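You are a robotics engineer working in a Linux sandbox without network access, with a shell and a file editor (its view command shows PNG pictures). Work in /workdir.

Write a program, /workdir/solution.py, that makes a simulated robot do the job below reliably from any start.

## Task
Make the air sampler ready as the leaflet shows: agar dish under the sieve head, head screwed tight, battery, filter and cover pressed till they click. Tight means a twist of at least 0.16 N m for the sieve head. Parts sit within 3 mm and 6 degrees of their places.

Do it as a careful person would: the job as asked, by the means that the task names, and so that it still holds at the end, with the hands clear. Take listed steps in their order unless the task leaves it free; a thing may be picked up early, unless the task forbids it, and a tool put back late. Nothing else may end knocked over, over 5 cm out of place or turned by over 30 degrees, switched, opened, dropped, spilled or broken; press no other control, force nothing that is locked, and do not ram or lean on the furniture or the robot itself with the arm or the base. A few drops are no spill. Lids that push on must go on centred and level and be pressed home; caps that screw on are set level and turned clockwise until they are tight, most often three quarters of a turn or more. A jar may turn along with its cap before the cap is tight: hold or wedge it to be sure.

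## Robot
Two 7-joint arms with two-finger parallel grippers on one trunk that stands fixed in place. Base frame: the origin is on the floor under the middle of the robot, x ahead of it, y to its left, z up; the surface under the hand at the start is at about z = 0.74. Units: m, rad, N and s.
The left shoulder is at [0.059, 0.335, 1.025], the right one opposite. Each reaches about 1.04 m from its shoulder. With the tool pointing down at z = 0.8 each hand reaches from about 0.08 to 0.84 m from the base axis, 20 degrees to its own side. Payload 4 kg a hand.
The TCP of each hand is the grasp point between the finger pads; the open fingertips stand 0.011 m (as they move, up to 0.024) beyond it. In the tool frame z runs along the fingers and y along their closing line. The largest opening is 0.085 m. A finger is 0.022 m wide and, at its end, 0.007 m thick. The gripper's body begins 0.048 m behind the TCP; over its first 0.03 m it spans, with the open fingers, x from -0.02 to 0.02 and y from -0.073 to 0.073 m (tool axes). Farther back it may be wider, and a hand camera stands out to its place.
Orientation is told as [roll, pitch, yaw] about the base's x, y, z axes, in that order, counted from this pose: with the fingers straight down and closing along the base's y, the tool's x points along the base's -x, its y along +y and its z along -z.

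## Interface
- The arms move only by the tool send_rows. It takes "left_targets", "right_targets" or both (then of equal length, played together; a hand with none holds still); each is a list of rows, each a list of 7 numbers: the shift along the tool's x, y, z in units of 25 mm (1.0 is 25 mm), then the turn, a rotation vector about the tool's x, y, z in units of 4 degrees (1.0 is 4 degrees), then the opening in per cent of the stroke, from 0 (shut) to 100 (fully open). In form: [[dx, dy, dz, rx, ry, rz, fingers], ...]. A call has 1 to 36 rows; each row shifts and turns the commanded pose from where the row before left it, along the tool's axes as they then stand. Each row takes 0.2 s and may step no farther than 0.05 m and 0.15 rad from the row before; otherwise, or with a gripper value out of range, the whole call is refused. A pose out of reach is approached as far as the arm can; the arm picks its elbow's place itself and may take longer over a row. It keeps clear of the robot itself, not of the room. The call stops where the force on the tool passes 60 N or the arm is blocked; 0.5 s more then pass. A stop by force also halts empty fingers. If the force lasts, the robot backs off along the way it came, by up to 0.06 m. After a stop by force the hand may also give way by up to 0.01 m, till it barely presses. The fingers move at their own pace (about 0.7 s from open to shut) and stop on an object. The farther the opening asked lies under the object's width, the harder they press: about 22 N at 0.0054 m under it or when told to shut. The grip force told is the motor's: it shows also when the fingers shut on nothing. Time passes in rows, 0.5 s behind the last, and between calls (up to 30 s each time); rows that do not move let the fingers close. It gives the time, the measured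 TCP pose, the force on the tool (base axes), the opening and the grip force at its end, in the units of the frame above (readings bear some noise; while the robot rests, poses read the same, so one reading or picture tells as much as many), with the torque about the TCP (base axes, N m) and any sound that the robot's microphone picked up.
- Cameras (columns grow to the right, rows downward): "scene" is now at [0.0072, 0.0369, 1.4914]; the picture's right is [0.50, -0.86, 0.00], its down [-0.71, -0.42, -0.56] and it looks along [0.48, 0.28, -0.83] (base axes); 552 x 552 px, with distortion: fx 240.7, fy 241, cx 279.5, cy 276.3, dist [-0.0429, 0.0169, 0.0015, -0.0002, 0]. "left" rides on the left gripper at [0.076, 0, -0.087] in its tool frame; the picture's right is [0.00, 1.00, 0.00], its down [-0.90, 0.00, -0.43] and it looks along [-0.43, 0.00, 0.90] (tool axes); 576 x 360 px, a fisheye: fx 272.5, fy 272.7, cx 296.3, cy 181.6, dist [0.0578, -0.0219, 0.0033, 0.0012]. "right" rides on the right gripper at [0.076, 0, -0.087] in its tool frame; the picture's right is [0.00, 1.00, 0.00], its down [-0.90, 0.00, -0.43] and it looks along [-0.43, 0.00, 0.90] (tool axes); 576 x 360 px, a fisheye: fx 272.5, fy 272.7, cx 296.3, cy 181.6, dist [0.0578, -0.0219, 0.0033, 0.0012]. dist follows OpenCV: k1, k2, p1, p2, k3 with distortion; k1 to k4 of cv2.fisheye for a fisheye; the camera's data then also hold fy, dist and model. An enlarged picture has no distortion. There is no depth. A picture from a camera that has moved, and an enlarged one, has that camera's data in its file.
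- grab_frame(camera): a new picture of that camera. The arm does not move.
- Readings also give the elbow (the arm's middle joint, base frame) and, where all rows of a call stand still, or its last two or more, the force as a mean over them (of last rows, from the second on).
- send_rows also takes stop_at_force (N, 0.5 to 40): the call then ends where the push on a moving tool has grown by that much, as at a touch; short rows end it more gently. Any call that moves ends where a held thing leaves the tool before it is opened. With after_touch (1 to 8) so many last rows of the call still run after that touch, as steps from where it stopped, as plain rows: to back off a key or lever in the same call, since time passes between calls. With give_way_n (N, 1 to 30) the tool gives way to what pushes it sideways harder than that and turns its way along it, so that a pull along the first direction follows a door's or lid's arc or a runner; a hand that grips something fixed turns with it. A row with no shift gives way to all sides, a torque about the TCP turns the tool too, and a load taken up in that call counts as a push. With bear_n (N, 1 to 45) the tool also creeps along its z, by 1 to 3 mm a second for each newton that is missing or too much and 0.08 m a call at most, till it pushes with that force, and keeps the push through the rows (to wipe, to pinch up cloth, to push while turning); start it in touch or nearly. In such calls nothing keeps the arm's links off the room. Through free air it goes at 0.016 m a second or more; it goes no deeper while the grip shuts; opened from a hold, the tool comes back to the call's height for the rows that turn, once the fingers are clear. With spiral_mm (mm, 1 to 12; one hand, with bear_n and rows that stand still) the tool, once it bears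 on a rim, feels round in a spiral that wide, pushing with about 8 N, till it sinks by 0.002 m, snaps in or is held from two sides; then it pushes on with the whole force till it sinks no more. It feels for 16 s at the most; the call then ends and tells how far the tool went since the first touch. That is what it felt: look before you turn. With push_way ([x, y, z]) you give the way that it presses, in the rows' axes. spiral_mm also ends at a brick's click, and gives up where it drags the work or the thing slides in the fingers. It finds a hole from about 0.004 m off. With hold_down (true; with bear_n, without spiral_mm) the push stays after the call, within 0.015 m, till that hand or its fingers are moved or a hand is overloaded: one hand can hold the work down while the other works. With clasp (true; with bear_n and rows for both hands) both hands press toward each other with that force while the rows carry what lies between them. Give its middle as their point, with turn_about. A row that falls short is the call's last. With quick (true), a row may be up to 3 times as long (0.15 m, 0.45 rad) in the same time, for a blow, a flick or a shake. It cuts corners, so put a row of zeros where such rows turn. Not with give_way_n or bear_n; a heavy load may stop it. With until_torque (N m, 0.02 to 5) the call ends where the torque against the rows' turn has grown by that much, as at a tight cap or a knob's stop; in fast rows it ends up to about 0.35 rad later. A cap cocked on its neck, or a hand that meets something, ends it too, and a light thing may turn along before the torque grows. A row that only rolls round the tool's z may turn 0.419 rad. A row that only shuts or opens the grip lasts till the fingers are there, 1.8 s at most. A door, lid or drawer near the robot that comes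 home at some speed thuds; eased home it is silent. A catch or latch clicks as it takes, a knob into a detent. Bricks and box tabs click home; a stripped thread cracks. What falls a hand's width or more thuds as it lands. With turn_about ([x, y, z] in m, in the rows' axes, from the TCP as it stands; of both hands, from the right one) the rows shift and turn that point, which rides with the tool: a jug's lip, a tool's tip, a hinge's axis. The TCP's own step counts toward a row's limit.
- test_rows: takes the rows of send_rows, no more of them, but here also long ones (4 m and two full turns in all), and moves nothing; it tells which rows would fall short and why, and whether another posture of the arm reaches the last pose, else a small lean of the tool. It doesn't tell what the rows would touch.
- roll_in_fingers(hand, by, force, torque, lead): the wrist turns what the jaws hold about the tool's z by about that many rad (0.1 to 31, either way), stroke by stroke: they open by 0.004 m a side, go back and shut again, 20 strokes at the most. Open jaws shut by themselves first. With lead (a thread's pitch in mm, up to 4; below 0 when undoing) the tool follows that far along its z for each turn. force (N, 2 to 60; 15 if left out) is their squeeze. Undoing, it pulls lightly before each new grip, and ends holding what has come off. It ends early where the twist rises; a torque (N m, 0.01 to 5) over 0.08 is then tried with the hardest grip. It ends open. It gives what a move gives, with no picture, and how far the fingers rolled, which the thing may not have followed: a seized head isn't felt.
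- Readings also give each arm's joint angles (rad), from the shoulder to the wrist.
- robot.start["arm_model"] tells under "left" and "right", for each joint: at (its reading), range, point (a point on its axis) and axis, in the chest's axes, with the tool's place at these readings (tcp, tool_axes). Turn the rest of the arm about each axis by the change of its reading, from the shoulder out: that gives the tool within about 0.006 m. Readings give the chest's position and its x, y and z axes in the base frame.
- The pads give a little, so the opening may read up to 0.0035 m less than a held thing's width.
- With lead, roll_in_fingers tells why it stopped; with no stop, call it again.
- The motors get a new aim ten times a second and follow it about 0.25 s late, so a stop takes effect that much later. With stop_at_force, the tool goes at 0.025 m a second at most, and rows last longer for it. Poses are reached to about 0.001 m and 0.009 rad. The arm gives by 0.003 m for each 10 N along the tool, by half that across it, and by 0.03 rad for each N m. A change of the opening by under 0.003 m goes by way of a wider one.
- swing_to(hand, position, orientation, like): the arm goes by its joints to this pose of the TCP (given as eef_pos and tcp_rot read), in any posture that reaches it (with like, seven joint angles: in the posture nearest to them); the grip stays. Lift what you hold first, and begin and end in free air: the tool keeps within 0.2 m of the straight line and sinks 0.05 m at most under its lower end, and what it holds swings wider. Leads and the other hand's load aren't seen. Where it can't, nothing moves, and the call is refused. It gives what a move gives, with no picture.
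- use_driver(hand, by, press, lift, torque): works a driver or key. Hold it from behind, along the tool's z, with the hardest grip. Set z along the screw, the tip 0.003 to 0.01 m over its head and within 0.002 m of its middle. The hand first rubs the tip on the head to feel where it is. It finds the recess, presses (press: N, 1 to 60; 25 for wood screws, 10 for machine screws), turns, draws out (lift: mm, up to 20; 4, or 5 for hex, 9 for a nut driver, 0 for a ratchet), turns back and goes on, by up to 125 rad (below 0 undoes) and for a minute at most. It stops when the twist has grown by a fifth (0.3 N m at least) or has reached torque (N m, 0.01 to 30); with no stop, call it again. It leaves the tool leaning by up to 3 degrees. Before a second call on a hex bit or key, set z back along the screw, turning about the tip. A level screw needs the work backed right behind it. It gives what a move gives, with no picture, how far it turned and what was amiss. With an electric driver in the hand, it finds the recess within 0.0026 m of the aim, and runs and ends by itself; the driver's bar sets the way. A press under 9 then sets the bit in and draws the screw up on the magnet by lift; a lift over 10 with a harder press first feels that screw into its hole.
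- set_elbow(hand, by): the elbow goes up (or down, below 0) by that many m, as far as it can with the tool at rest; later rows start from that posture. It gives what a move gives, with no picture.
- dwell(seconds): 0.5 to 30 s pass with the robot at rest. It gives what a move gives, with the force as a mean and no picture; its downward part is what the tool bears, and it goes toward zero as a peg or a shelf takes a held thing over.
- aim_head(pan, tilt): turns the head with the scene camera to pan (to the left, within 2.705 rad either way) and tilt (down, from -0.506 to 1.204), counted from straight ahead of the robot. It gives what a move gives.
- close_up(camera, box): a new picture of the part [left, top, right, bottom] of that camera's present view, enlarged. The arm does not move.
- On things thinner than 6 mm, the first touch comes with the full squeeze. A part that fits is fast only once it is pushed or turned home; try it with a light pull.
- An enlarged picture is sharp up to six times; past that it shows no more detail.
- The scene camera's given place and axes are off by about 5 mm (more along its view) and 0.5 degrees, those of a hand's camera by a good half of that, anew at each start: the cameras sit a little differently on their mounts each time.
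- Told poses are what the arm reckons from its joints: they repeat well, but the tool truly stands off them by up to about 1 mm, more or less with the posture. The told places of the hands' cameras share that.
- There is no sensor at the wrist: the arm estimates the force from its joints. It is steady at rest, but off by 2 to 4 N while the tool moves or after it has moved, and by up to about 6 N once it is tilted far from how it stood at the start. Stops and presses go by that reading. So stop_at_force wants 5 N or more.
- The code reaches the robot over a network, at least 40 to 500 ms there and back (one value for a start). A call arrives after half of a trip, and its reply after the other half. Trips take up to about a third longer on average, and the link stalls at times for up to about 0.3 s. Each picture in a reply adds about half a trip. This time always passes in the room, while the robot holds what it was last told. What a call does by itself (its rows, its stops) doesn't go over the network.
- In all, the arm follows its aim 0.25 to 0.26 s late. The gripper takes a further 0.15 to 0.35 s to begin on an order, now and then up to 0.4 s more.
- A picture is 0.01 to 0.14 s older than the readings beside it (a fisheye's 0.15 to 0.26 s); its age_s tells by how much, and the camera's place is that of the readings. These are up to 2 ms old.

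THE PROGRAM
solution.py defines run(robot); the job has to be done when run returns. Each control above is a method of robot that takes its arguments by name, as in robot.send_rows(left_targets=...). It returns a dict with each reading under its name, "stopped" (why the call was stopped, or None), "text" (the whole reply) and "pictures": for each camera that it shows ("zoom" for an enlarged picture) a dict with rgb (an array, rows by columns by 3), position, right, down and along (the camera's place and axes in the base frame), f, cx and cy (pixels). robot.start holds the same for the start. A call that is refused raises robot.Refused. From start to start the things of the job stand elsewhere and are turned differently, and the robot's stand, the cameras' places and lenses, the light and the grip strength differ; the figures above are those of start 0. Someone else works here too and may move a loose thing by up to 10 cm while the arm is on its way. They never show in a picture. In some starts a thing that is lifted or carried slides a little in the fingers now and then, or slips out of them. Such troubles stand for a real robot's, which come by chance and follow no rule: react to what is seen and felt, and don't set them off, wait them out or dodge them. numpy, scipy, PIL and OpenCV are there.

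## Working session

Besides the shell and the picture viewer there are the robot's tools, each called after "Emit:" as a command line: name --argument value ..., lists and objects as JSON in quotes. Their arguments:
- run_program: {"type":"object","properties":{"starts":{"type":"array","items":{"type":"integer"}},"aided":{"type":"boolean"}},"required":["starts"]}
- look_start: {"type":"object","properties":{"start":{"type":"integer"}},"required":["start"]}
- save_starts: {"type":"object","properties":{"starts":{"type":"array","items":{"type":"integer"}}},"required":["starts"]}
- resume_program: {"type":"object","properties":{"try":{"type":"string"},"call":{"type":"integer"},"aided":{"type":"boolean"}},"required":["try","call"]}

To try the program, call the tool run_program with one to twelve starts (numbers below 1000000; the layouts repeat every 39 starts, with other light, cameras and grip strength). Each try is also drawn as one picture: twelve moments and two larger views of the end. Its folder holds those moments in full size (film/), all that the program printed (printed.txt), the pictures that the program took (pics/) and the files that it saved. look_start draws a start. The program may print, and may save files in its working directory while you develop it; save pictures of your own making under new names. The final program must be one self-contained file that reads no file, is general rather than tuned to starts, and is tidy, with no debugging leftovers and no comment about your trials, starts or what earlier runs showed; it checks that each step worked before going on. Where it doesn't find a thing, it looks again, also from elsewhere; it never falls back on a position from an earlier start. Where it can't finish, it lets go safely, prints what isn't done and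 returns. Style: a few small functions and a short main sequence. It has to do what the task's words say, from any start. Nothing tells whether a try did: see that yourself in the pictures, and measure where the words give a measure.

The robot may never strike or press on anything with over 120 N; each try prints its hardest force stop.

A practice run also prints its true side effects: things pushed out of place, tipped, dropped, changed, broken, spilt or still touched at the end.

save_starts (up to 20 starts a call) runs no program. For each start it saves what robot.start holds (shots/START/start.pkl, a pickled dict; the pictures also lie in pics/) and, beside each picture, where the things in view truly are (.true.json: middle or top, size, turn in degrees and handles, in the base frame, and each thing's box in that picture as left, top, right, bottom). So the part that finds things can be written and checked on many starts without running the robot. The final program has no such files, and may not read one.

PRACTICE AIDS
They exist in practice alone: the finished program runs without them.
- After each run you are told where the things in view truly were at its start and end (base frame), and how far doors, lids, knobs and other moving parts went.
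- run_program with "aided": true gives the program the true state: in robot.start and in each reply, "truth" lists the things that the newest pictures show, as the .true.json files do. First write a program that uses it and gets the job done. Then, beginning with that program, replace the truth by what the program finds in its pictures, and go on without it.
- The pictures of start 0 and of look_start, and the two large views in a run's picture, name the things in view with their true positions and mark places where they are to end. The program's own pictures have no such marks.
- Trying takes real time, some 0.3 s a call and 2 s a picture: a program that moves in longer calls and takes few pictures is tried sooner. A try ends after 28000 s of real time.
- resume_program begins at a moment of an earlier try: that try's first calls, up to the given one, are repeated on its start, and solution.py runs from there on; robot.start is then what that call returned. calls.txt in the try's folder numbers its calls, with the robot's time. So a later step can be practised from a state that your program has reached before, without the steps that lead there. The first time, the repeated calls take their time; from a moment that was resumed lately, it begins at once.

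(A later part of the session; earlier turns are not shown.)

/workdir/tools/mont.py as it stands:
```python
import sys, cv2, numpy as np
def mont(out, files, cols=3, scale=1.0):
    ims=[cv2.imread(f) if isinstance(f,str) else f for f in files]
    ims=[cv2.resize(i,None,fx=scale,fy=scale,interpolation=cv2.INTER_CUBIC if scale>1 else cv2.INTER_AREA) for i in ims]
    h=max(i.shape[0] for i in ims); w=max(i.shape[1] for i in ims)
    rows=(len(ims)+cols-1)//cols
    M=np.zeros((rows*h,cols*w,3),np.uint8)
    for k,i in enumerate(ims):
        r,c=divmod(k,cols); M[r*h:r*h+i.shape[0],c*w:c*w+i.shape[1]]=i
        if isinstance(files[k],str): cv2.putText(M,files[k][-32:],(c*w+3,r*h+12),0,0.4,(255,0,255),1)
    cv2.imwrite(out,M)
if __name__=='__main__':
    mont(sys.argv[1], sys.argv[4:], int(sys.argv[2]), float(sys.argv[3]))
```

```bash
cd /workdir && cat src/e_steps.py tools/dev_log.py tools/build.sh tools/ed.py tools/vis.py tools/show.py; ls; ls tries 2>/dev/null | tail -20
```

```text
# -------------------------------------------------------------------------------------- steps

LEAD = 0.003 / (2 * np.pi)      # how far the sieve head sinks for each radian
TIGHT_SEAT = 0.052
TIGHT_TWIST = 0.22


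def get_ready(bench):
    bench.loose["table"] = find_table(bench)
    for arm in bench.arms:
        draw_back(bench, arm)
        arm.calibrate()
    survey(bench, "leaflet")
    notice(bench, look_down_at(bench, carry(bench.loose["table"], grid([-0.1], [-0.05]))[0]))


def hover(bench, name, plan):
    """Brings a hand above the pose that a plan gives, planning anew until the thing is seen to be there."""
    if name not in bench.loose:
        survey(bench, name)
    arm, pose, *_ = plan()
    for _ in range(5):
        travel(bench, arm, above(pose))
        if name not in notice(bench, arm.look(WIDE)):
            survey(bench, name)
        arm, pose, *details = plan()
        if gap(arm.pose, above(pose)) < 0.02 and np.abs(arm.pose - pose)[:3, :3].max() < 0.3:
            return arm, pose, *details
    raise Trouble(f"the {name} does not stay where it was seen")


def pick_up(bench, name):
    def plan():
        options = []
        for arm, (penalty, width, tools) in product(bench.arms, holds(name)):
            taking, pose = easiest(bench, arm, bench.loose[name] @ tools, width + 0.016, name)
            putting, _ = easiest(bench, arm, bench.seat(name) @ tools, width + 0.008, name)
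            options.append((penalty + taking + putting, arm, pose, width))
        return cheapest(options, f"take the {name}")

    arm, pose, width = hover(bench, name, plan)
    arm.jaws = width + 0.016
    arm.move(shifted(pose, 0.05 * UP))
    before = bench.loose[name]
    if not locate(bench, arm.look(NEAR), name) or gap(before, bench.loose[name]) > 0.006:
        raise Trouble(f"the {name} is no longer where it was")
    moved = bench.loose[name] @ inv(before)
    pose = moved @ pose if name == "battery" else shifted(pose, (bench.loose[name] - before)[:3, 3])
    if arm.feel(pose, 8) and gap(arm.pose, pose) > 0.002:
        raise Trouble(f"the fingers met something on their way to the {name}")
    note("at", arm.pose, (arm.pose - pose)[:3, 3] * 1e3)
    arm.set_jaws(width - 0.008)
    note("gripped", arm.read("opening"), arm.read("grip_force"))
    if abs(arm.read("opening") - width) > 0.004:
        raise Trouble(f"the fingers did not close on the {name}")
    arm.load, arm.grip = name, inv(arm.pose) @ bench.loose.pop(name)
    arm.grip[1, 3] = 0
    arm.move(above(arm.pose))
    return arm


def measure_load(arm, view):
    """Finds how the held part lies in the fingers now."""
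    tool, solids = arm.pose, SHAPES[arm.load]
    pose, support = fit(view, solids, tool @ arm.grip, IN_HAND, tool)
    if support < 0.8:
        slides = frame(grid([-0.006, 0, 0.006], [0], [0, 0.008]))[:, None] @ frame(pitch=np.array([-0.25, 0, 0.25]))
        pose, support = max([(pose, support + 0.05)] + [fit(view, solids, tool @ slide @ arm.grip, IN_HAND, tool)
                            for slide in slides.reshape(-1, 4, 4)], key=lambda result: result[1])
    note("  load", support, pose, miss(arm.load, pose), "slid", inv(tool) @ pose @ inv(arm.grip))
    if support < 0.4:
        raise Trouble(f"the {arm.load} is not seen in the fingers")
    arm.grip = inv(tool) @ pose


def let_go(arm):
    arm.set_jaws(arm.read("opening") + 0.008)
    arm.load = None
    arm.move(above(arm.pose))


def insert(bench, arm):
    name, part = arm.load, PARTS[arm.load]

    def plan():
        poses = bench.seat(name) @ symmetries(name) @ inv(arm.grip)
        awkward, pose = easiest(bench, arm, poses, arm.read("opening") + 0.008, name)
        return cheapest([(awkward, arm, pose)], f"put the {name} in")

    def height():
        return (inv(bench.loose["sampler"]) @ arm.pose @ arm.grip)[2, 3]

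    hover(bench, "sampler", plan)
    measure_load(arm, arm.look(NEAR))
    poised, entered = (part.mouth - part.seat + 0.006) * UP, (part.mouth + part.seat) / 2
    goal = plan()[1]
    arm.move(above(goal))
    arm.heard = ""
    if arm.feel(shifted(goal, poised), 9) and gap(arm.pose, shifted(goal, poised)) > 0.003:
        raise Trouble(f"the {name} met something above its seat")
    view = arm.look(NEAR)
    measure_load(arm, view)
    if not locate(bench, view, "sampler", afresh=False):
        raise Trouble("the sampler is no longer where it was")
    goal = plan()[1]
    note("correction", (goal - arm.pose)[:3, 3] * 1e3)
    way_in = np.vstack([line(arm.pose, shifted(goal, poised - 0.003 * UP), 0.002),
                        line(shifted(goal, poised - 0.003 * UP), shifted(goal, -0.002 * UP), 0.002)])
    arm.follow(way_in, stop_at_force=7)
    note("down", height(), (goal - arm.pose)[:3, 3] * 1e3, arm.read("force"))
    if height() > entered:
        arm.follow([arm.pose] * 3, bear_n=8, spiral_mm=3, push_way=(-arm.pose[2, :3]).tolist())
        note("spiral", height(), (goal - arm.pose)[:3, 3] * 1e3, arm.read("force"))
    if height() > entered:
        raise Trouble(f"the {name} did not enter its seat")
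    if name in CLICKING and "snap" not in arm.heard:
        arm.feel(shifted(arm.pose, (part.seat - height() - 0.012) * UP), 22, 0.002)
        note("pressed", height(), arm.read("force"))
    if "snap" in arm.heard:
        bench.clicked.add(name)
    bench.fitted[name] = frame((part.x, 0, part.seat))
    let_go(arm)
    inspect(bench, arm, name)


def inspect(bench, arm, name):
    """Checks by a hand camera that a part sits where it belongs; if not, it counts as loose again."""
    def measure(view):
        if not locate(bench, view, "sampler"):
            return None, 0
        return fit(view.behind(bench.things(name)), SHAPES[name], bench.pose_of(name), IN_SEAT)

    room = 0.006 if name in CLICKING and name not in bench.clicked else 0.003
    for look in (lambda: arm.look(NEAR), lambda: look_down_at(bench, bench.seat(name)[:3, 3] - 0.06 * UP)):
        pose, support = measure(look())
        if support: note("  inspect", name, support, inv(bench.pose_of(name)) @ pose, miss(name, pose))
        if support > 0.45 and gap(pose, bench.pose_of(name)) < room and pose[2, 2] > np.cos(np.radians(5)):
            return
    del bench.fitted[name]
    bench.clicked.discard(name)
    if support > 0.45:
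        bench.loose[name] = pose
    raise Trouble(f"the {name} does not sit in its place")


def press_home(bench, name):
    """Presses on a part with shut fingers if it has not clicked yet."""
    def plan():
        top = max(solid.high for solid in SHAPES[name])
        options = []
        for arm, lean in product(bench.arms, LEANS[:7]):
            tool = frame(top * UP, pitch=lean) @ TOOL_DOWN @ frame((0.01 * np.sign(lean), 0, -fingertip(0)))
            awkward, pose = easiest(bench, arm, bench.seat(name) @ spins(24) @ tool, 0, name)
            options.append((awkward + 2 * abs(lean), arm, pose))
        return cheapest(options, f"press the {name}")

    arm, pose = hover(bench, "sampler", plan)
    arm.set_jaws(0)
    arm.heard = ""
    arm.feel(shifted(pose, -0.012 * UP), 32)
    note("top press", (arm.pose - pose)[:3, 3] * 1e3, arm.read("force"))
    arm.move(above(pose))
    if "snap" in arm.heard:
        bench.clicked.add(name)
    arm.set_jaws(STROKE)
    inspect(bench, arm, name)
    if name not in bench.clicked:
        raise Trouble(f"the {name} did not click")


def screw_tight(bench, name):
    """Turns the sieve head clockwise, stroke by stroke, till it holds the twist."""
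    def plan():
        options = []
        for arm, (penalty, width, tools) in product(bench.arms, holds(name)):
            poses = bench.pose_of(name) @ tools
            costs = descent_cost(bench, arm, shifted(poses, (TIGHT_SEAT - bench.fitted[name][2, 3]) * UP), width + 0.008, name)
            costs += 0.02 * np.abs(poses - arm.pose)[:, :3, :3].max((1, 2))
            for steps in (12, 8, 4):
                worst = np.max([np.roll(costs, k) for k in range(steps + 1)], 0) + 0.1 * np.sqrt(np.abs(poses - arm.pose)[:, :3, :3].max((1, 2)))
                options.append((penalty + worst.min() + 8 / steps, arm, poses[worst.argmin()], np.radians(10 * steps)))
        return cheapest(options, f"turn the {name}")

    def turned(start, angle, sink):
        share = np.linspace(0, 1, int(abs(angle) / 0.14) + 2)[1:]
        return axis @ frame(-sink * share[:, None] * UP, -angle * share) @ inv(axis) @ start

    arm, start, stroke = hover(bench, "sampler", plan)
    axis = frame(np.r_[bench.seat(name)[:2, 3], 0])
    width = PARTS[name].widths[0]
    arm.jaws = width + 0.008
    if arm.feel(start, 8) and gap(arm.pose, start) > 0.002:
        raise Trouble(f"the fingers met something on their way to the {name}")
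    for _ in range(60):
        left = (bench.fitted[name][2, 3] - TIGHT_SEAT) / LEAD
        angle = np.clip(left - 0.3, 0.5, stroke)
        arm.set_jaws(0)
        before = arm.pose
        arm.follow(turned(before, angle, angle * LEAD + 0.5 * MM), until_torque=0.35)
        angle = angles_of(before @ inv(arm.pose))[0]
        held, force = arm.read("moment")[2], arm.read("force")
        arm.set_jaws(width + 0.008)
        twist = held - arm.read("moment")[2]
        note("stroke", left, angle, "twist", twist, force - arm.read("force"), arm.pose)
        if twist > TIGHT_TWIST:
            break
        sunk = np.clip(angle, 0, max(left, 0)) * LEAD * UP
        bench.fitted[name], start = shifted(bench.fitted[name], -sunk), shifted(start, -sunk)
        arm.run_through(np.array([*turned(start, angle, 0)[-2::-1], start]))
    else:
        raise Trouble(f"the {name} does not come tight")
    bench.fitted[name][2, 3] = TIGHT_SEAT
    arm.move(above(arm.pose))
    inspect(bench, arm, name)


def back_off(bench):
    """Lifts the hands clear, with what they still hold."""
    for arm in bench.arms:
        arm.take_in(bench.robot.dwell(seconds=0.5))
        if arm.read("opening") < arm.jaws + 0.002:
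            arm.load = None
        if not arm.load:
            arm.set_jaws(arm.read("opening") + 0.006)
        arm.move(above(arm.pose))


def install(bench, name):
    if name not in bench.fitted:
        insert(bench, next((arm for arm in bench.arms if arm.load), None) or pick_up(bench, name))
    if name in CLICKING and name not in bench.clicked:
        press_home(bench, name)
    if name == "head":
        screw_tight(bench, name)


def withdraw(bench):
    for arm in bench.arms:
        park(bench, arm)


def persevere(step, bench, *details):
    """Does a step, backing off and starting it again after a trouble. Gives whether it got done."""
    for attempt in range(6):
        try:
            if attempt:
                back_off(bench)
            step(bench, *details)
            return True
        except (Trouble, bench.robot.Refused) as trouble:
            print("Trouble:", trouble)
    return False


def run(robot):
    bench, to_do = Bench(robot), list(PARTS)
    if persevere(get_ready, bench):
        while to_do and persevere(install, bench, to_do[0]):
            to_do.pop(0)
    persevere(withdraw, bench)
    print("Not fitted: " + ", ".join(to_do) if to_do else "The air sampler is ready.")


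import pickle as _pk, time as _time
np.set_printoptions(precision=2,suppress=True,linewidth=200)
_NAMES={'air sampler':'sampler','agar dish':'dish','battery pack':'battery','exhaust filter':'filter','sieve head':'head','dust cover':'cover','leaflet':'leaflet'}
_spy=None
def _fmt(a):
    if isinstance(a,np.ndarray) and a.shape==(4,4):
        b=a@TOOL_DOWN if a[2,2]<-.5 else a
        return '<'+' '.join('%.1f'%x for x in a[:3,3]*1e3)+' | '+' '.join('%.1f'%x for x in np.degrees(angles_of(b)))+'>'
    if isinstance(a,(float,np.floating)): return '%.4g'%a
    return str(a)
import builtins as _bi_
def note(*a): _bi_.print('[%d %.0f]'%((_spy.n,_spy.last['time']) if _spy else (0,0)),*map(_fmt,a),file=open('notes.txt','a'))
def print(*a): note('PRINT',*a); _bi_.print('[%d]'%_spy.n,*a)
def miss(name,pose):
    if pose is None or name=='leaflet': return ''
    for t in _spy.log[-1][2].get('truth',[]):
        if _NAMES.get(t['name'])==name:
            h={'sampler':.0325}.get(name,max(s.high for s in SHAPES[name])/2)
            return 'MISS '+str(((pose[:3,3]+h*pose[:3,2]-t['centre'])*1e3).round(1))+' tilt %s'%t['tilt']
    return ''
class _Spy:
    def __init__(s,robot): s._r=robot; s.start=robot.start; s.Refused=robot.Refused; s.log=[('start',{},s._slim(robot.start))]; s.n=0; s.truth={}; s.last=robot.start
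    def _slim(s,r): return {k:v for k,v in r.items() if k!='text'}
    def __getattr__(s,name):
        f=getattr(s._r,name)
        def call(**k):
            s.n+=1
            try: r=f(**k)
            except Exception as e:
                s.log.append((name,k,{'refused':str(e)})); raise
            s.log.append((name,k,s._slim(r)))
            if 'time' in r: s.last=r
            if r.get('stopped') or r.get('heard'): note('   ..',name,{a:b for a,b in k.items() if 'targets' not in a},str(r.get('stopped'))[:110],r.get('heard'),r.get('left_force'),r.get('right_force'))
            return r
        return call
    def save(s):
        for _,_,r in s.log:
            r['pictures']={c:dict(p,rgb=cv2.imencode('.png',p['rgb'])[1]) for c,p in r.get('pictures',{}).items()}
        _pk.dump(s.log,open('log.pkl','wb'))
_bench=None
_binit=Bench.__init__
def _bi(self,robot):
    global _bench
    _bench=self; _binit(self,robot)
Bench.__init__=_bi
_vinit=View.__init__
def _vi(self,picture,*a,**k):
    _vinit(self,picture,*a,**k)
    if _spy and _bench and _spy.log[-1][0]=='close_up':
        _spy.log[-1][2]['state']=dict(loose=dict(_bench.loose),fitted=dict(_bench.fitted),arms=[dict(mount=x.mount,load=x.load,grip=x.grip,home=x.home,jaws=x.jaws,reply={k:v for k,v in x.reply.items() if k.startswith(x.side)}) for x in _bench.arms])
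View.__init__=_vi
_run=run
def run(robot):
    global _spy
    _spy=_Spy(robot); t0=_time.process_time()
    try: _run(_spy)
    finally: note('cpu',_time.process_time()-t0); _spy.save()
cd /workdir; cat src/[a-z]_*.py $1 tools/dev_log.py > solution.py; python3 -m pyflakes solution.py 2>/dev/null; python3 -c "import ast;ast.parse(open('/workdir/solution.py').read())"
def ed(f,*pairs):
    p='/workdir/src/'+{'a':'a_shapes','b':'b_vision','c':'c_arm','d':'d_bench','e':'e_steps'}[f]+'.py'; s=open(p).read()
    for a,b in zip(pairs[::2],pairs[1::2]):
        if isinstance(a,tuple):
            i=s.index(a[0]); j=s.index(a[1],i) if a[1] else len(s); s=s[:i]+b+s[j:]
        else:
            assert s.count(a)==1,(a,s.count(a)); s=s.replace(a,b)
    open(p,'w').write(s)
import glob, pickle, sys, json
for f in sorted(glob.glob('/workdir/src/[a-z]_*.py')): exec(compile(open(f).read(),f,'exec'))
from mont import mont
np.set_printoptions(precision=2,suppress=True,linewidth=170)
inv=np.linalg.inv
def toolpose(r,side='left'):
    ro,pi,ya=r[side+'_tcp_rot']; return frame(r[side+'_eef_pos'],ya,pi,ro)@TOOL_DOWN
def six(T): return np.r_[T[:3,3]*1e3,np.degrees(Rotation.from_matrix(T[:3,:3]).as_rotvec())]
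def draw(view,bodies,scale=2,crop=True,size=None):
    im=cv2.resize(view.picture['rgb'][...,::-1],None,fx=scale,fy=scale,interpolation=cv2.INTER_CUBIC); allp=[]
    for solids,pose in bodies:
        pts,n,found,merit=match_outline(view,solids,pose,2.5); px=view.project(carry(pose,pts)); allp.append(px)
        e=((px-found)*n).sum(1)
        for p,m,k in zip(px,merit,e):
            cv2.circle(im,tuple(np.round(((p+.5)*scale-.5)*8).astype(int)),8,(0,255,0) if m>.1 and abs(k)<.6 else (0,200,255) if m>.1 else (0,0,255),-1,cv2.LINE_AA,3)
    allp=np.vstack(allp) if allp else []
    if crop and len(allp):
        lo=((allp.min(0)-12)*scale).clip(0).astype(int); hi=((allp.max(0)+12)*scale).astype(int); im=im[lo[1]:hi[1],lo[0]:hi[0]]
    if size: k=size/max(im.shape); im=cv2.resize(im,None,fx=k,fy=k,interpolation=cv2.INTER_AREA if k<1 else cv2.INTER_CUBIC)
    return im
def load(d):
    log=pickle.load(open(f'/workdir/runs/{d}/log.pkl' if '/' not in d else d+'/log.pkl','rb'))
    for _,_,r in log:
        for p in r.get('pictures',{}).values(): p['rgb']=cv2.imdecode(p['rgb'],1)
    return log
NAMES={'air sampler':'sampler','agar dish':'dish','battery pack':'battery','exhaust filter':'filter','sieve head':'head','dust cover':'cover','leaflet':'leaflet'}
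def truth_poses(tr): return {NAMES[t['name']]:frame([*t['centre'][:2],t['foot_top_z'][0]],np.radians(t['yaw'])) for t in tr if t['name'] in NAMES}
def start_truth(s): return truth_poses([t for c in('scene','left','right') for t in json.load(open(f'/workdir/shots/{s}/pics/000_{c}.true.json'))['things']])

def _fmt(a):
    if isinstance(a,np.ndarray) and a.shape==(4,4):
        b=a@TOOL_DOWN if a[2,2]<-.5 else a
        return '<'+' '.join('%.1f'%x for x in a[:3,3]*1e3)+' | '+' '.join('%.1f'%x for x in np.degrees(angles_of(b)))+'>'
    if isinstance(a,(float,np.floating)): return '%.3g'%a
    return str(a)
def note(*a): print(*map(_fmt,a))
class Fake:
    def __init__(s,start): s.start=start

TRUTH=[]
def miss(name,pose):
    if pose is None or name=='leaflet': return ''
    for t in TRUTH:
        if NAMES.get(t['name'])==name:
            h={'sampler':.0325}.get(name,max(s.high for s in SHAPES[name])/2)
            return 'MISS '+str(((pose[:3,3]+h*pose[:3,2]-t['centre'])*1e3).round(1))+' tilt %s'%t['tilt']
    return ''
def restore(log,k):
    """bench and view as they were at close_up call k"""
    name,args,r=log[k]; st=r['state']; b=Bench(Fake(log[0][2])); b.loose=dict(st['loose']); b.fitted=dict(st['fitted']); TRUTH[:]=r.get('truth',[])
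    for a,d in zip(b.arms,st['arms']): a.__dict__.update(d)
    if args['camera']=='scene': return b,None,View(r['pictures']['zoom'])
    a=b.arms[args['camera']=='right']
    return b,a,View(r['pictures']['zoom'],a.pose@a.mount,[(finger_solids(a.read('opening')),a.pose)])
def overlay(b,v,scale=1.3):
    im=cv2.resize(v.picture['rgb'][...,::-1],None,fx=scale,fy=scale,interpolation=cv2.INTER_CUBIC)
    P={n:b.pose_of(n) for n in [*b.loose,*b.fitted] if n!='table'}; P.update({a.load:a.pose@a.grip for a in b.arms if a.load})
    for n,pose in P.items():
        pts,nn,found,merit=match_outline(v.behind(b.things(n)),SHAPES[n],pose,2.5); px=v.project(carry(pose,pts)); e=((px-found)*nn).sum(1)
        for p,m,k in zip(px,merit,e):
            cv2.circle(im,tuple(np.round(((p+.5)*scale-.5)*8).astype(int)),7,(0,255,0) if m>.1 and abs(k)<1.2 else (0,200,255) if m>.1 else (0,0,255),-1,cv2.LINE_AA,3)
    return im
from vis import *
# show.py cols scale run:call ...
ims=[]; logs={}
for spec in sys.argv[3:]:
    d,ks=spec.split(':'); d=d.replace('_','_start')
    log=logs.setdefault(d,None) or load(d); logs[d]=log
    for k in map(int,ks.split(',')):
        b,a,v=restore(log,k); print('--',d,k)
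        if a and a.load:
            try: measure_load(a,v)
            except Trouble as e: print(e)
        for n in list(b.loose):
            if n!='table' and v.holds(v.project(b.loose[n][:3,3])) or n=='sampler': locate(b,v,n,False)
        im=overlay(b,v,float(sys.argv[2])); cv2.putText(im,f'{d}:{k}',(3,14),0,.5,(255,0,255),1); ims.append(im)
mont('/workdir/tmp/a.png',ims,int(sys.argv[1]))
pics
runs
shots
solution.py
src
start0
tmp
tools
```

```bash
cd /workdir && ls runs | tail -8; ls runs/011_start1; head -c 7000 runs/011_start1/notes.txt
```

```text
009_start0
009_start4
010_start0
010_start4
011_start0
011_start1
011_start4
011_start6
calls.txt
film
film.png
log.pkl
notes.txt
pics
printed.txt
solution.py
[1 0] table 0.6993 0.6859 <423.8 418.1 740.0 | -90.1 0.0 0.0>
[4 5] calibrate left 0.9411 <0.0 1.8 -2.4 | -0.0 -0.2 0.2>
[4 5] travel left 0 1.6 [0.26 1.5  1.   1.5  0.   0.  ]
[6 9] calibrate left 0.9494 <-0.0 0.0 -0.0 | 0.0 -0.1 0.0>
[9 16] calibrate right 0.9465 <5.7 1.2 2.0 | -0.0 -0.1 0.3>
[9 16] travel right 19 3.8 [ 0.26 -1.5   1.    1.5   0.    0.  ]
[11 23] calibrate right 0.9378 <0.0 0.0 -0.0 | 0.0 -0.0 -0.0>
[13 23]   search leaflet 0.9918 0.9252 <519.5 391.2 740.0 | -90.9 0.0 68.0>  [0.99 0.93 0.75 0.71 0.74 0.71 0.63 0.68 0.61 0.37]
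[13 23]   search sampler 0.7186 1 <373.5 406.8 740.0 | -69.2 -0.0 0.0> MISS [9.5 0.8 0.5] tilt 0 [0.72 1.   0.5  0.73 0.48 0.49 0.48 0.24 0.46 0.37]
[13 23]   search battery 0.5587 1 <401.4 601.4 740.0 | 169.3 0.0 -0.0> MISS [10.4  0.4  0.3] tilt 0 [0.56 1.   0.56 1.   0.53 0.35 0.5  0.4  0.47 0.36]
[13 23]   search filter 0.5566 0.9643 <483.9 642.2 740.0 | 0.0 0.0 -0.0> MISS [9.9 0.2 0.5] tilt 0 [0.56 0.96]
[13 23]   search dish 0.8491 0.7949 <237.4 612.8 740.0 | 0.1 -0.0 0.0> MISS [11.4 -1.2  0.6] tilt 0 [0.85 0.79]
[13 23]   search head 0.9827 0.6032 <434.6 219.0 740.0 | -0.0 -0.0 0.0> MISS [8.6 1.  0.1] tilt 0 [0.98 0.6  0.63 0.38 0.58 0.17 0.56 0.46 0.55 0.28]
[13 23]   search cover 0.8806 1 <305.0 237.3 740.0 | 0.1 -0.0 0.0> MISS [10.   1.3  0.5] tilt 0 [0.88 1.  ]
[13 23] plan look at the table 0.1604 left <309.1 555.7 980.0 | -30.0 0.0 0.0>
[13 23] travel left 0 1.6 [0.34 0.74 0.98 1.88 0.   0.  ]
[15 30]   local leaflet 0.8644 <510.2 392.9 740.0 | -90.7 0.0 68.0> 
[15 30]   local sampler 0.9476 <364.3 406.5 740.0 | -69.2 0.0 0.0> MISS [0.3 0.5 0.5] tilt 0
[15 30]   local battery 0.9655 <391.3 601.0 740.0 | 171.3 0.0 -0.0> MISS [0.3 0.  0.3] tilt 0
[15 30]   local filter 0.9362 <473.8 642.0 740.0 | 0.1 0.0 -0.0> MISS [-0.2 -0.   0.5] tilt 0
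[15 30]   local dish 1 <226.7 613.6 740.0 | 0.0 -0.0 0.0> MISS [ 0.7 -0.4  0.5] tilt 0
[15 30]   search head 0 0 None  [0.59 0.49 0.56 0.21 0.55 0.2  0.55 0.25 0.54 0.45]
[15 30]   local cover 1 <295.5 236.0 740.0 | 0.1 -0.0 0.0> MISS [0.5 0.  0.5] tilt 0
[15 30] plan take the battery 0.7633 left <391.3 601.0 783.2 | 171.3 0.0 -0.0> 0.044
[15 30] travel left 0 4 [ 0.43  0.69  0.91 -0.84  0.   -0.  ]
[17 37]   local leaflet 1 <506.9 393.8 740.0 | -90.6 -0.0 68.0> 
[17 37]   local sampler 0.9421 <363.6 406.4 740.1 | -69.2 0.1 -0.0> MISS [-0.4  0.4  0.6] tilt 0
[17 37]   local battery 1 <390.0 601.0 740.0 | 170.8 0.0 -0.0> MISS [-1.   0.   0.3] tilt 0
[17 37]   local filter 0.8642 <473.4 642.4 740.0 | -0.1 0.0 0.0> MISS [-0.6  0.4  0.5] tilt 0
[17 37]   local dish 0.7736 <226.2 613.5 740.0 | 0.1 -0.0 0.0> MISS [ 0.2 -0.5  0.5] tilt 0
[17 37]   search head 0 0 None  [0.53 0.19 0.53 0.15 0.47 0.12 0.46 0.3 ]
[17 37] plan take the battery 0.6536 left <390.0 601.0 783.2 | 170.8 0.0 -0.0> 0.044
[19 39]   local battery 0.9945 <390.4 601.2 740.2 | 171.0 0.1 -0.0> MISS [-0.6  0.2  0.6] tilt 0
[20 42] at <390.9 601.4 783.5 | 171.3 0.4 0.1> [0.57 0.18 0.13]
[21 44] gripped 0.0439 30.4
[22 46]    .. send_rows {} stopped in row 5 (left hand): the held thing left the tool; the commanded pose is now the measured one None [0.3, -0.3, -1.7] [0.9, 0.2, 0.5]
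[22 46] PRINT Trouble: stopped in row 5 (left hand): the held thing left the tool; the commanded pose is now the measured one
[28 52] travel left 0 4.6 [0.26 1.5  1.   1.5  0.   0.  ]
[31 57]   local leaflet 0.9245 <519.5 396.3 740.0 | -90.9 0.0 68.0> 
[31 57]   local sampler 1 <373.4 406.8 740.1 | -69.2 0.1 0.0> MISS [9.4 0.7 0.6] tilt 0
[31 57]   search battery 0 0 None  [0.51 0.49 0.5  0.51 0.48 0.21 0.42 0.69 0.42 0.56]
[31 57]   local filter 1 <483.6 642.1 740.0 | -0.1 0.0 -0.0> MISS [9.6 0.1 0.5] tilt 0
[31 57]   local dish 0.8718 <235.3 611.9 740.0 | -0.0 -0.0 0.0> MISS [ 9.3 -2.1  0.5] tilt 0
[31 57]   local head 0.6032 <434.8 219.0 740.0 | -0.0 -0.0 0.0> MISS [8.8 1.  0.1] tilt 0
[31 57]   local cover 1 <305.0 237.4 740.0 | 0.2 -0.0 0.0> MISS [10.   1.4  0.5] tilt 0
[31 57] plan look at the table 0.1753 left <290.8 471.3 980.0 | -45.0 0.0 0.0>
[31 57] travel left 0 1.6 [0.27 0.55 0.98 1.81 0.   0.  ]
[33 61]   local leaflet 0.9826 <509.8 396.0 740.0 | -90.7 0.0 68.0> 
[33 61]   local sampler 0.9933 <363.9 407.2 740.2 | -69.1 0.1 0.0> MISS [-0.1  1.1  0.7] tilt 0
[33 61]   search battery 0 0 None  [0.68 0.51 0.53 0.41 0.53 0.31 0.53 0.36 0.52 0.19]
[33 61]   local filter 0.9744 <473.6 642.9 740.0 | -0.1 0.0 0.0> MISS [-0.4  0.9  0.5] tilt 0
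[33 61]   local dish 1 <226.2 614.0 740.0 | 0.1 -0.0 0.0> MISS [ 0.2 -0.   0.5] tilt 0
[33 61]   local head 0.2167 <431.7 221.0 740.0 | -0.0 -0.0 0.0> MISS [5.7 3.  0.1] tilt 0
[33 61]   search head 0 0 None  [0.6  0.42 0.6  0.4  0.59 0.17 0.59 0.52 0.58 0.12]
[33 61]   local cover 1 <295.2 236.8 740.0 | 0.1 -0.0 0.0> MISS [0.2 0.8 0.5] tilt 0
[33 61] plan look at the table 0.005477 left <291.3 721.3 980.0 | -45.0 0.0 0.0>
[33 61] travel left 0 1.8 [0.45 1.04 0.98 1.32 0.   0.  ]
[35 65]   local leaflet 0.5673 <509.5 396.3 740.0 | -90.9 0.0 68.0> 
[35 65]   search leaflet 0.723 0.6354 <510.7 476.0 740.0 | -90.8 0.0 68.0>  [0.72 0.64 0.69 0.45 0.64 0.37 0.64 0.58 0.62 0.33]
[35 65]   local sampler 0.8966 <363.5 407.7 740.2 | -69.4 0.1 0.0> MISS [-0.5  1.7  0.7] tilt 0
[35 65]   search battery 0.5975 0.5926 <352.8 648.0 740.0 | 100.8 0.0 -0.0> MISS [-11.2   0.   14.4] tilt 90 [0.6  0.59 0.57 0.37 0.56 0.28 0.54 0.52 0.52 0.49]
[35 65]   local filter 0.56 <473.7 642.4 740.0 | -0.0 0.0 0.0> MISS [-0.3  0.4  0.5] tilt 0
[35 65]   local dish 1 <226.5 614.9 740.0 | 0.1 -0.0 0.0> MISS [0.5 0.9 0.5] tilt 0
[35 65]   local head 0.14 <436.6 219.7 740.0 | 0.0 -0.0 0.0> MISS [10.6  1.7  0.1] tilt 0
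[35 65]   search head 0 0 None  [0.68 0.28 0.61 0.45 0.54 0.26 0.53 0.26 0.52 0.3 ]
[35 65]   local cover 0.5263 <295.2 237.1 740.0 | 0.1 -0.0 0.0> MISS [0.2 1.1 0.5] tilt 0
[35 65]   search cover 0 0 None  [0.4  0.53]
[35 65] plan take the battery 0.687 left <352.8 648.0 783.2 | -79.2 -0.0 0.0> 0.044
[35 65] travel left 0 1 [ 0.43  0.83  0.91  0.93 -0.    0.  ]
[37 70]   local leaflet 0.3721 <509.6 476.0 740.0 | -90.8 0.0 68.0> 
[37 70]   search leaflet 0 0 None  [0.59 0.13 0.53 0.19 0.5  0.07 0.44 0.35 0.39 0.06]
[37 70]   local sampler 0.7797 <363.5 407.3 740.2 | -69.3 0.1 0.0> MISS [-0.5  1.3  0.7] tilt 0
[37 70]   local battery 0.6757 <359.5 645.9 740.0 | 100.2 0.0 0.0> MISS [-4.5 -2.1 14.3] tilt 90
[37 70]   local filter 0.9552 <473.1 642.3 740.0 | -0.2 0.0 0.0> MISS [-0.9  0.3  0.5] tilt 0
[37 70]   local dish 0.9028 <225.9 613.9 740.0 | 0.0 0.0 -0.0> MISS [-0.1 -0.1  0.5] tilt 0
[37 70]   search head 0 0 None  [0.65 0.44 0.63 0.32 0.58 0.33 0.5  0.35 0.49 0.01]
[37 70] plan take the battery 0.609 left <359.5 645.9 783.2 | -79.8 -0.0 -0.0> 0.044
[39 73]   local battery 0.3443 <359.2 646.8 740.0 | 100.1 0.0 0.0> MISS [-4.8 -1.2 14.3] tilt 90
[39 73]   search battery 0 0 None  [0.68 0.41 0.61 0.42 0.61 0.13 0.59 0.35 0.56 0.12]
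[39 73] PRINT Trouble: the battery is no longer where it was
[45 80] plan take the battery 0
```

```bash
cd /workdir && grep -n "stroke\|until_torque" runs/011_start4/notes.txt | head -30 | cut -c1-260; grep -n "stroke\|until_torque" runs/011_start6/notes.txt | head -24 | cut -c1-260;  grep -n "stroke\|until_torque" runs/011_start0/notes.txt | head -24 | cut -c1-260
```

```text
142:[96 192] stroke 18.85 2.097 twist -0.06 [-0.2  2.5  0.5] <596.1 48.6 835.1 | 51.7 0.2 0.3>
143:[100 202] stroke 16.75 2.099 twist 0.01 [-0.2 -0.4 -0.3] <595.6 49.0 834.5 | 52.0 -0.2 0.7>
144:[104 212] stroke 14.65 2.093 twist -0.01 [-0.3 -0.2 -0.1] <595.9 49.0 833.4 | 52.2 0.4 0.4>
145:[108 222] stroke 12.56 2.098 twist 0.09 [-1.4  0.1  2.2] <595.5 48.7 831.9 | 51.5 0.2 0.3>
146:[112 233] stroke 10.46 2.097 twist -0.02 [-0.1  1.9  0.4] <594.8 46.5 830.5 | 51.9 0.1 0.4>
147:[116 244] stroke 8.366 2.098 twist 0.05 [-1.3  2.9  2.4] <595.4 48.8 831.1 | 51.9 0.1 0.6>
148:[120 255] stroke 6.268 2.1 twist 0.03 [-1.9  3.2  4.7] <595.7 48.8 830.0 | 52.1 0.2 0.4>
149:[124 265] stroke 4.168 2.093 twist 0.02 [-0.2  2.6  2.6] <595.5 47.4 826.8 | 52.1 0.3 -0.1>
150:[128 275] stroke 2.075 1.768 twist 0.15 [1.3 0.5 0.5] <595.1 48.3 827.3 | 70.3 0.3 0.3>
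151:[131 282]    .. send_rows {'until_torque': 0.35} stopped in row 4 (left hand): the torque grew by the amount asked; the commanded pose is now the measured one None [-0.1, 0.3, 1.4] [-0.4, -1.2, 0.5]
152:[132 283] stroke 0.3065 0.329 twist -0.28 [-0.2  0.5  0.9] <595.3 49.3 827.7 | 153.3 0.1 0.2>
153:[135 287]    .. send_rows {'until_torque': 0.35} stopped in row 3 (left hand): the torque grew by the amount asked; the commanded pose is now the measured one None [0.5, 1.0, 0.0] [0.1, -2.7, 0.0]
154:[136 288] stroke 0 0.085 twist -0.25 [-0.1  0.4  0.9] <595.6 49.2 828.1 | 167.8 0.1 0.2>
155:[139 292]    .. send_rows {'until_torque': 0.35} stopped in row 3 (left hand): the torque grew by the amount asked; the commanded pose is now the measured one None [-0.9, 1.2, 0.1] [-0.3, -1.1, -2.1]
156:[140 293] stroke 0 0.192 twist -0.26 [ 0.  -0.2  0.2] <596.0 48.9 827.9 | 161.5 0.1 0.0>
157:[143 297]    .. send_rows {'until_torque': 0.35} stopped in row 3 (left hand): the torque grew by the amount asked; the commanded pose is now the measured one None [1.1, 0.5, -0.8] [-0.2, -0.2, 0.0]
158:[144 298] stroke 0 0.192 twist -0.2 [1.2 0.2 0.1] <595.6 49.1 827.8 | 161.6 0.1 0.1>
159:[147 302]    .. send_rows {'until_torque': 0.35} stopped in row 2 (left hand): the torque grew by the amount asked; the commanded pose is now the measured one None [-0.9, 1.6, 0.0] [2.0, 0.0, 0.9]
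160:[148 303] stroke 0 0.04901 twist -0.23 [-0.7  0.8  0.3] <594.8 49.3 827.4 | 169.8 0.1 0.3>
161:[151 306]    .. send_rows {'until_torque': 0.35} stopped in row 3 (left hand): the torque grew by the amount asked; the commanded pose is now the measured one None [0.4, 1.0, -0.8] [2.1, 1.6, -1.1]
162:[152 308] stroke 0 0.201 twist -0.06 [ 0.1  0.6 -0.1] <595.8 49.0 827.8 | 160.7 0.1 0.1>
163:[155 311]    .. send_rows {'until_torque': 0.35} stopped in row 2 (left hand): the torque grew by the amount asked; the commanded pose is now the measured one None [-0.7, 1.0, 0.0] [0.8, 1.7, 0.1]
164:[156 313] stroke 0 0.008996 twist -0.09 [-0.4  0.1  0.2] <595.1 49.2 827.9 | 171.5 0.1 0.1>
165:[159 316]    .. send_rows {'until_torque': 0.35} stopped in row 3 (left hand): the torque grew by the amount asked; the commanded pose is now the measured one None [0.1, 0.8, -1.0] [-0.2, 1.0, -1.5]
166:[160 318] stroke 0 0.187 twist -0.19 [-0.1  0.1  0.2] <596.2 49.0 827.8 | 161.3 0.1 0.0>
167:[163 322]    .. send_rows {'until_torque': 0.35} stopped in row 2 (left hand): the torque grew by the amount asked; the commanded pose is now the measured one None [-0.9, 0.7, -0.2] [1.3, 1.3, -0.9]
168:[164 323] stroke 0 0.06498 twist -0.2 [-0.1  1.3  1. ] <595.0 49.3 827.5 | 169.1 0.1 0.3>
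169:[167 327]    .. send_rows {'until_torque': 0.35} stopped in row 3 (left hand): the torque grew by the amount asked; the commanded pose is now the measured one None [1.0, -0.6, -0.7] [0.6, -0.8, -1.6]
170:[168 328] stroke 0 0.18 twist -0.06 [ 0.9 -1.  -0.7] <595.6 49.0 828.1 | 161.7 0.1 0.1>
171:[171 332]    .. send_rows {'until_torque': 0.35} stopped in row 3 (left hand): the torque grew by the amount asked; the commanded pose is now the measured one None [0.6, 0.2, 0.5] [0.0, -0.2, -0.2]
155:[98 210] stroke 18.85 2.097 twist -0.02 [0.5 1.2 3.1] <604.3 -155.1 836.0 | 168.6 0.4 -0.1>
156:[102 221] stroke 16.75 2.098 twist 0.02 [ 0.4 -1.8  0.8] <604.6 -154.7 835.0 | 168.8 0.1 0.0>
157:[106 231] stroke 14.65 2.09 twist 0.08 [-0.7 -0.4  0.3] <604.7 -154.9 833.7 | 168.9 0.3 0.4>
158:[110 241] stroke 12.56 2.089 twist 0.06 [-1.8 -1.1  3.4] <605.4 -155.0 832.5 | 169.2 0.0 0.0>
159:[114 251] stroke 10.47 2.101 twist 0.14 [1.4 3.7 2.5] <604.8 -156.1 831.1 | 168.8 0.3 0.4>
160:[118 262] stroke 8.374 2.103 twist 0.06 [ 0.4 -1.4  4.4] <604.9 -153.9 831.1 | 168.8 0.2 0.2>
161:[122 273] stroke 6.27 2.096 twist 0.08 [-2.7  1.3  3.1] <604.8 -155.0 830.6 | 168.6 0.1 0.3>
162:[126 284] stroke 4.174 2.103 twist -0.04 [-0.3  0.9  2.5] <603.9 -154.8 828.1 | 169.3 0.2 0.0>
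163:[130 294] stroke 2.071 1.77 twist 0.16 [-1.  -1.   2.8] <604.2 -154.9 827.8 | -173.1 0.7 -0.1>
164:[133 301]    .. send_rows {'until_torque': 0.35} stopped in row 4 (right hand): the torque grew by the amount asked; the commanded pose is now the measured one None [-0.7, 0.6, 0.8] [-0.8, 2.3, -0.3]
165:[134 302] stroke 0.3011 0.319 twist -0.3 [-0.1  2.  -0.2] <604.1 -155.0 828.4 | -88.6 0.1 0.2>
166:[137 307]    .. send_rows {'until_torque': 0.35} stopped in row 3 (right hand): the torque grew by the amount asked; the commanded pose is now the measured one None [-0.4, 0.8, 1.1] [-0.4, 1.1, 1.3]
167:[138 308] stroke 0 0.252 twist -0.15 [0.4 1.5 0.5] <604.2 -155.1 828.4 | -85.4 0.0 0.2>
168:[141 312]    .. send_rows {'until_torque': 0.35} stopped in row 2 (right hand): the torque grew by the amount asked; the commanded pose is now the measured one None [0.0, 0.6, 0.8] [-0.2, 0.5, 0.6]
169:[142 313] stroke 0 0.036 twist -0.24 [-0.2  1.2  0.2] <604.3 -155.0 828.3 | -72.4 0.4 -0.1>
170:[145 317]    .. send_rows {'until_torque': 0.35} stopped in row 3 (right hand): the torque grew by the amount asked; the commanded pose is now the measured one None [-0.4, 0.5, 1.2] [-0.6, -1.5, -0.1]
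171:[146 318] stroke 0 0.126 twist -0.31 [-0.4 -1.  -0.4] <604.5 -155.2 828.2 | -78.1 0.2 0.3>
172:[149 322]    .. send_rows {'until_torque': 0.35} stopped in row 3 (right hand): the torque grew by the amount asked; the commanded pose is now the measured one None [-0.1, 0.7, 1.5] [-0.7, 2.4, 1.9]
173:[150 324] stroke 0 0.248 twist -0.09 [-0.4  0.6  0.9] <604.4 -155.8 828.2 | -85.6 0.0 0.2>
174:[153 327]    .. send_rows {'until_torque': 0.35} stopped in row 2 (right hand): the torque grew by the amount asked; the commanded pose is now the measured one None [-0.1, 0.4, 1.3] [-0.5, -0.1, 0.3]
175:[154 328] stroke 0 0.04299 twist -0.22 [ 0.1 -0.3 -0.1] <604.1 -154.7 828.3 | -72.6 0.4 0.2>
176:[157 333]    .. send_rows {'until_torque': 0.35} stopped in row 3 (right hand): the torque grew by the amount asked; the commanded pose is now the measured one None [-0.8, 0.9, 0.4] [-0.7, 0.2, 0.7]
177:[158 334] stroke 0 0.239 twist -0.24 [-0.4  0.6  0.6] <604.1 -152.9 828.6 | -85.0 0.3 0.1>
178:[161 338]    .. send_rows {'until_torque': 0.35} stopped in row 2 (right hand): the torque grew by the amount asked; the commanded pose is now the measured one None [-1.1, 0.5, 0.5] [-1.3, 1.9, -1.6]
140:[90 167] stroke 18.85 2.096 twist 0 [-2.5  1.9  3.1] <465.3 264.6 836.7 | 54.2 -0.1 -0.0>
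141:[94 178] stroke 16.75 2.093 twist 0.15 [0.2 2.7 2. ] <464.6 262.5 834.5 | 54.5 0.2 0.1>
142:[98 189] stroke 14.66 2.089 twist 0.04 [-0.4  0.7  3.9] <465.2 264.9 833.4 | 54.2 0.1 -0.1>
143:[102 201] stroke 12.57 2.097 twist 0.11 [3.4 0.8 1.3] <464.3 263.9 834.1 | 54.1 -0.3 0.8>
144:[106 212] stroke 10.47 2.098 twist 0.01 [-2.5  2.4  2.7] <465.5 264.6 832.2 | 54.2 0.2 0.6>
145:[110 224] stroke 8.377 2.096 twist 0.15 [0.6 2.5 1.8] <465.1 264.4 830.8 | 54.3 -0.5 -0.2>
146:[114 235] stroke 6.281 2.091 twist 0.1 [-0.2  5.3  2.6] <465.8 265.1 830.3 | 54.7 0.1 0.3>
147:[118 246] stroke 4.19 2.092 twist 0 [0.5 4.8 2.1] <464.9 264.1 828.9 | 54.4 -0.3 0.1>
148:[122 257] stroke 2.098 1.789 twist 0.22 [-1.6  1.5  3.3] <465.4 262.6 827.4 | 70.8 -0.2 -0.1>
```

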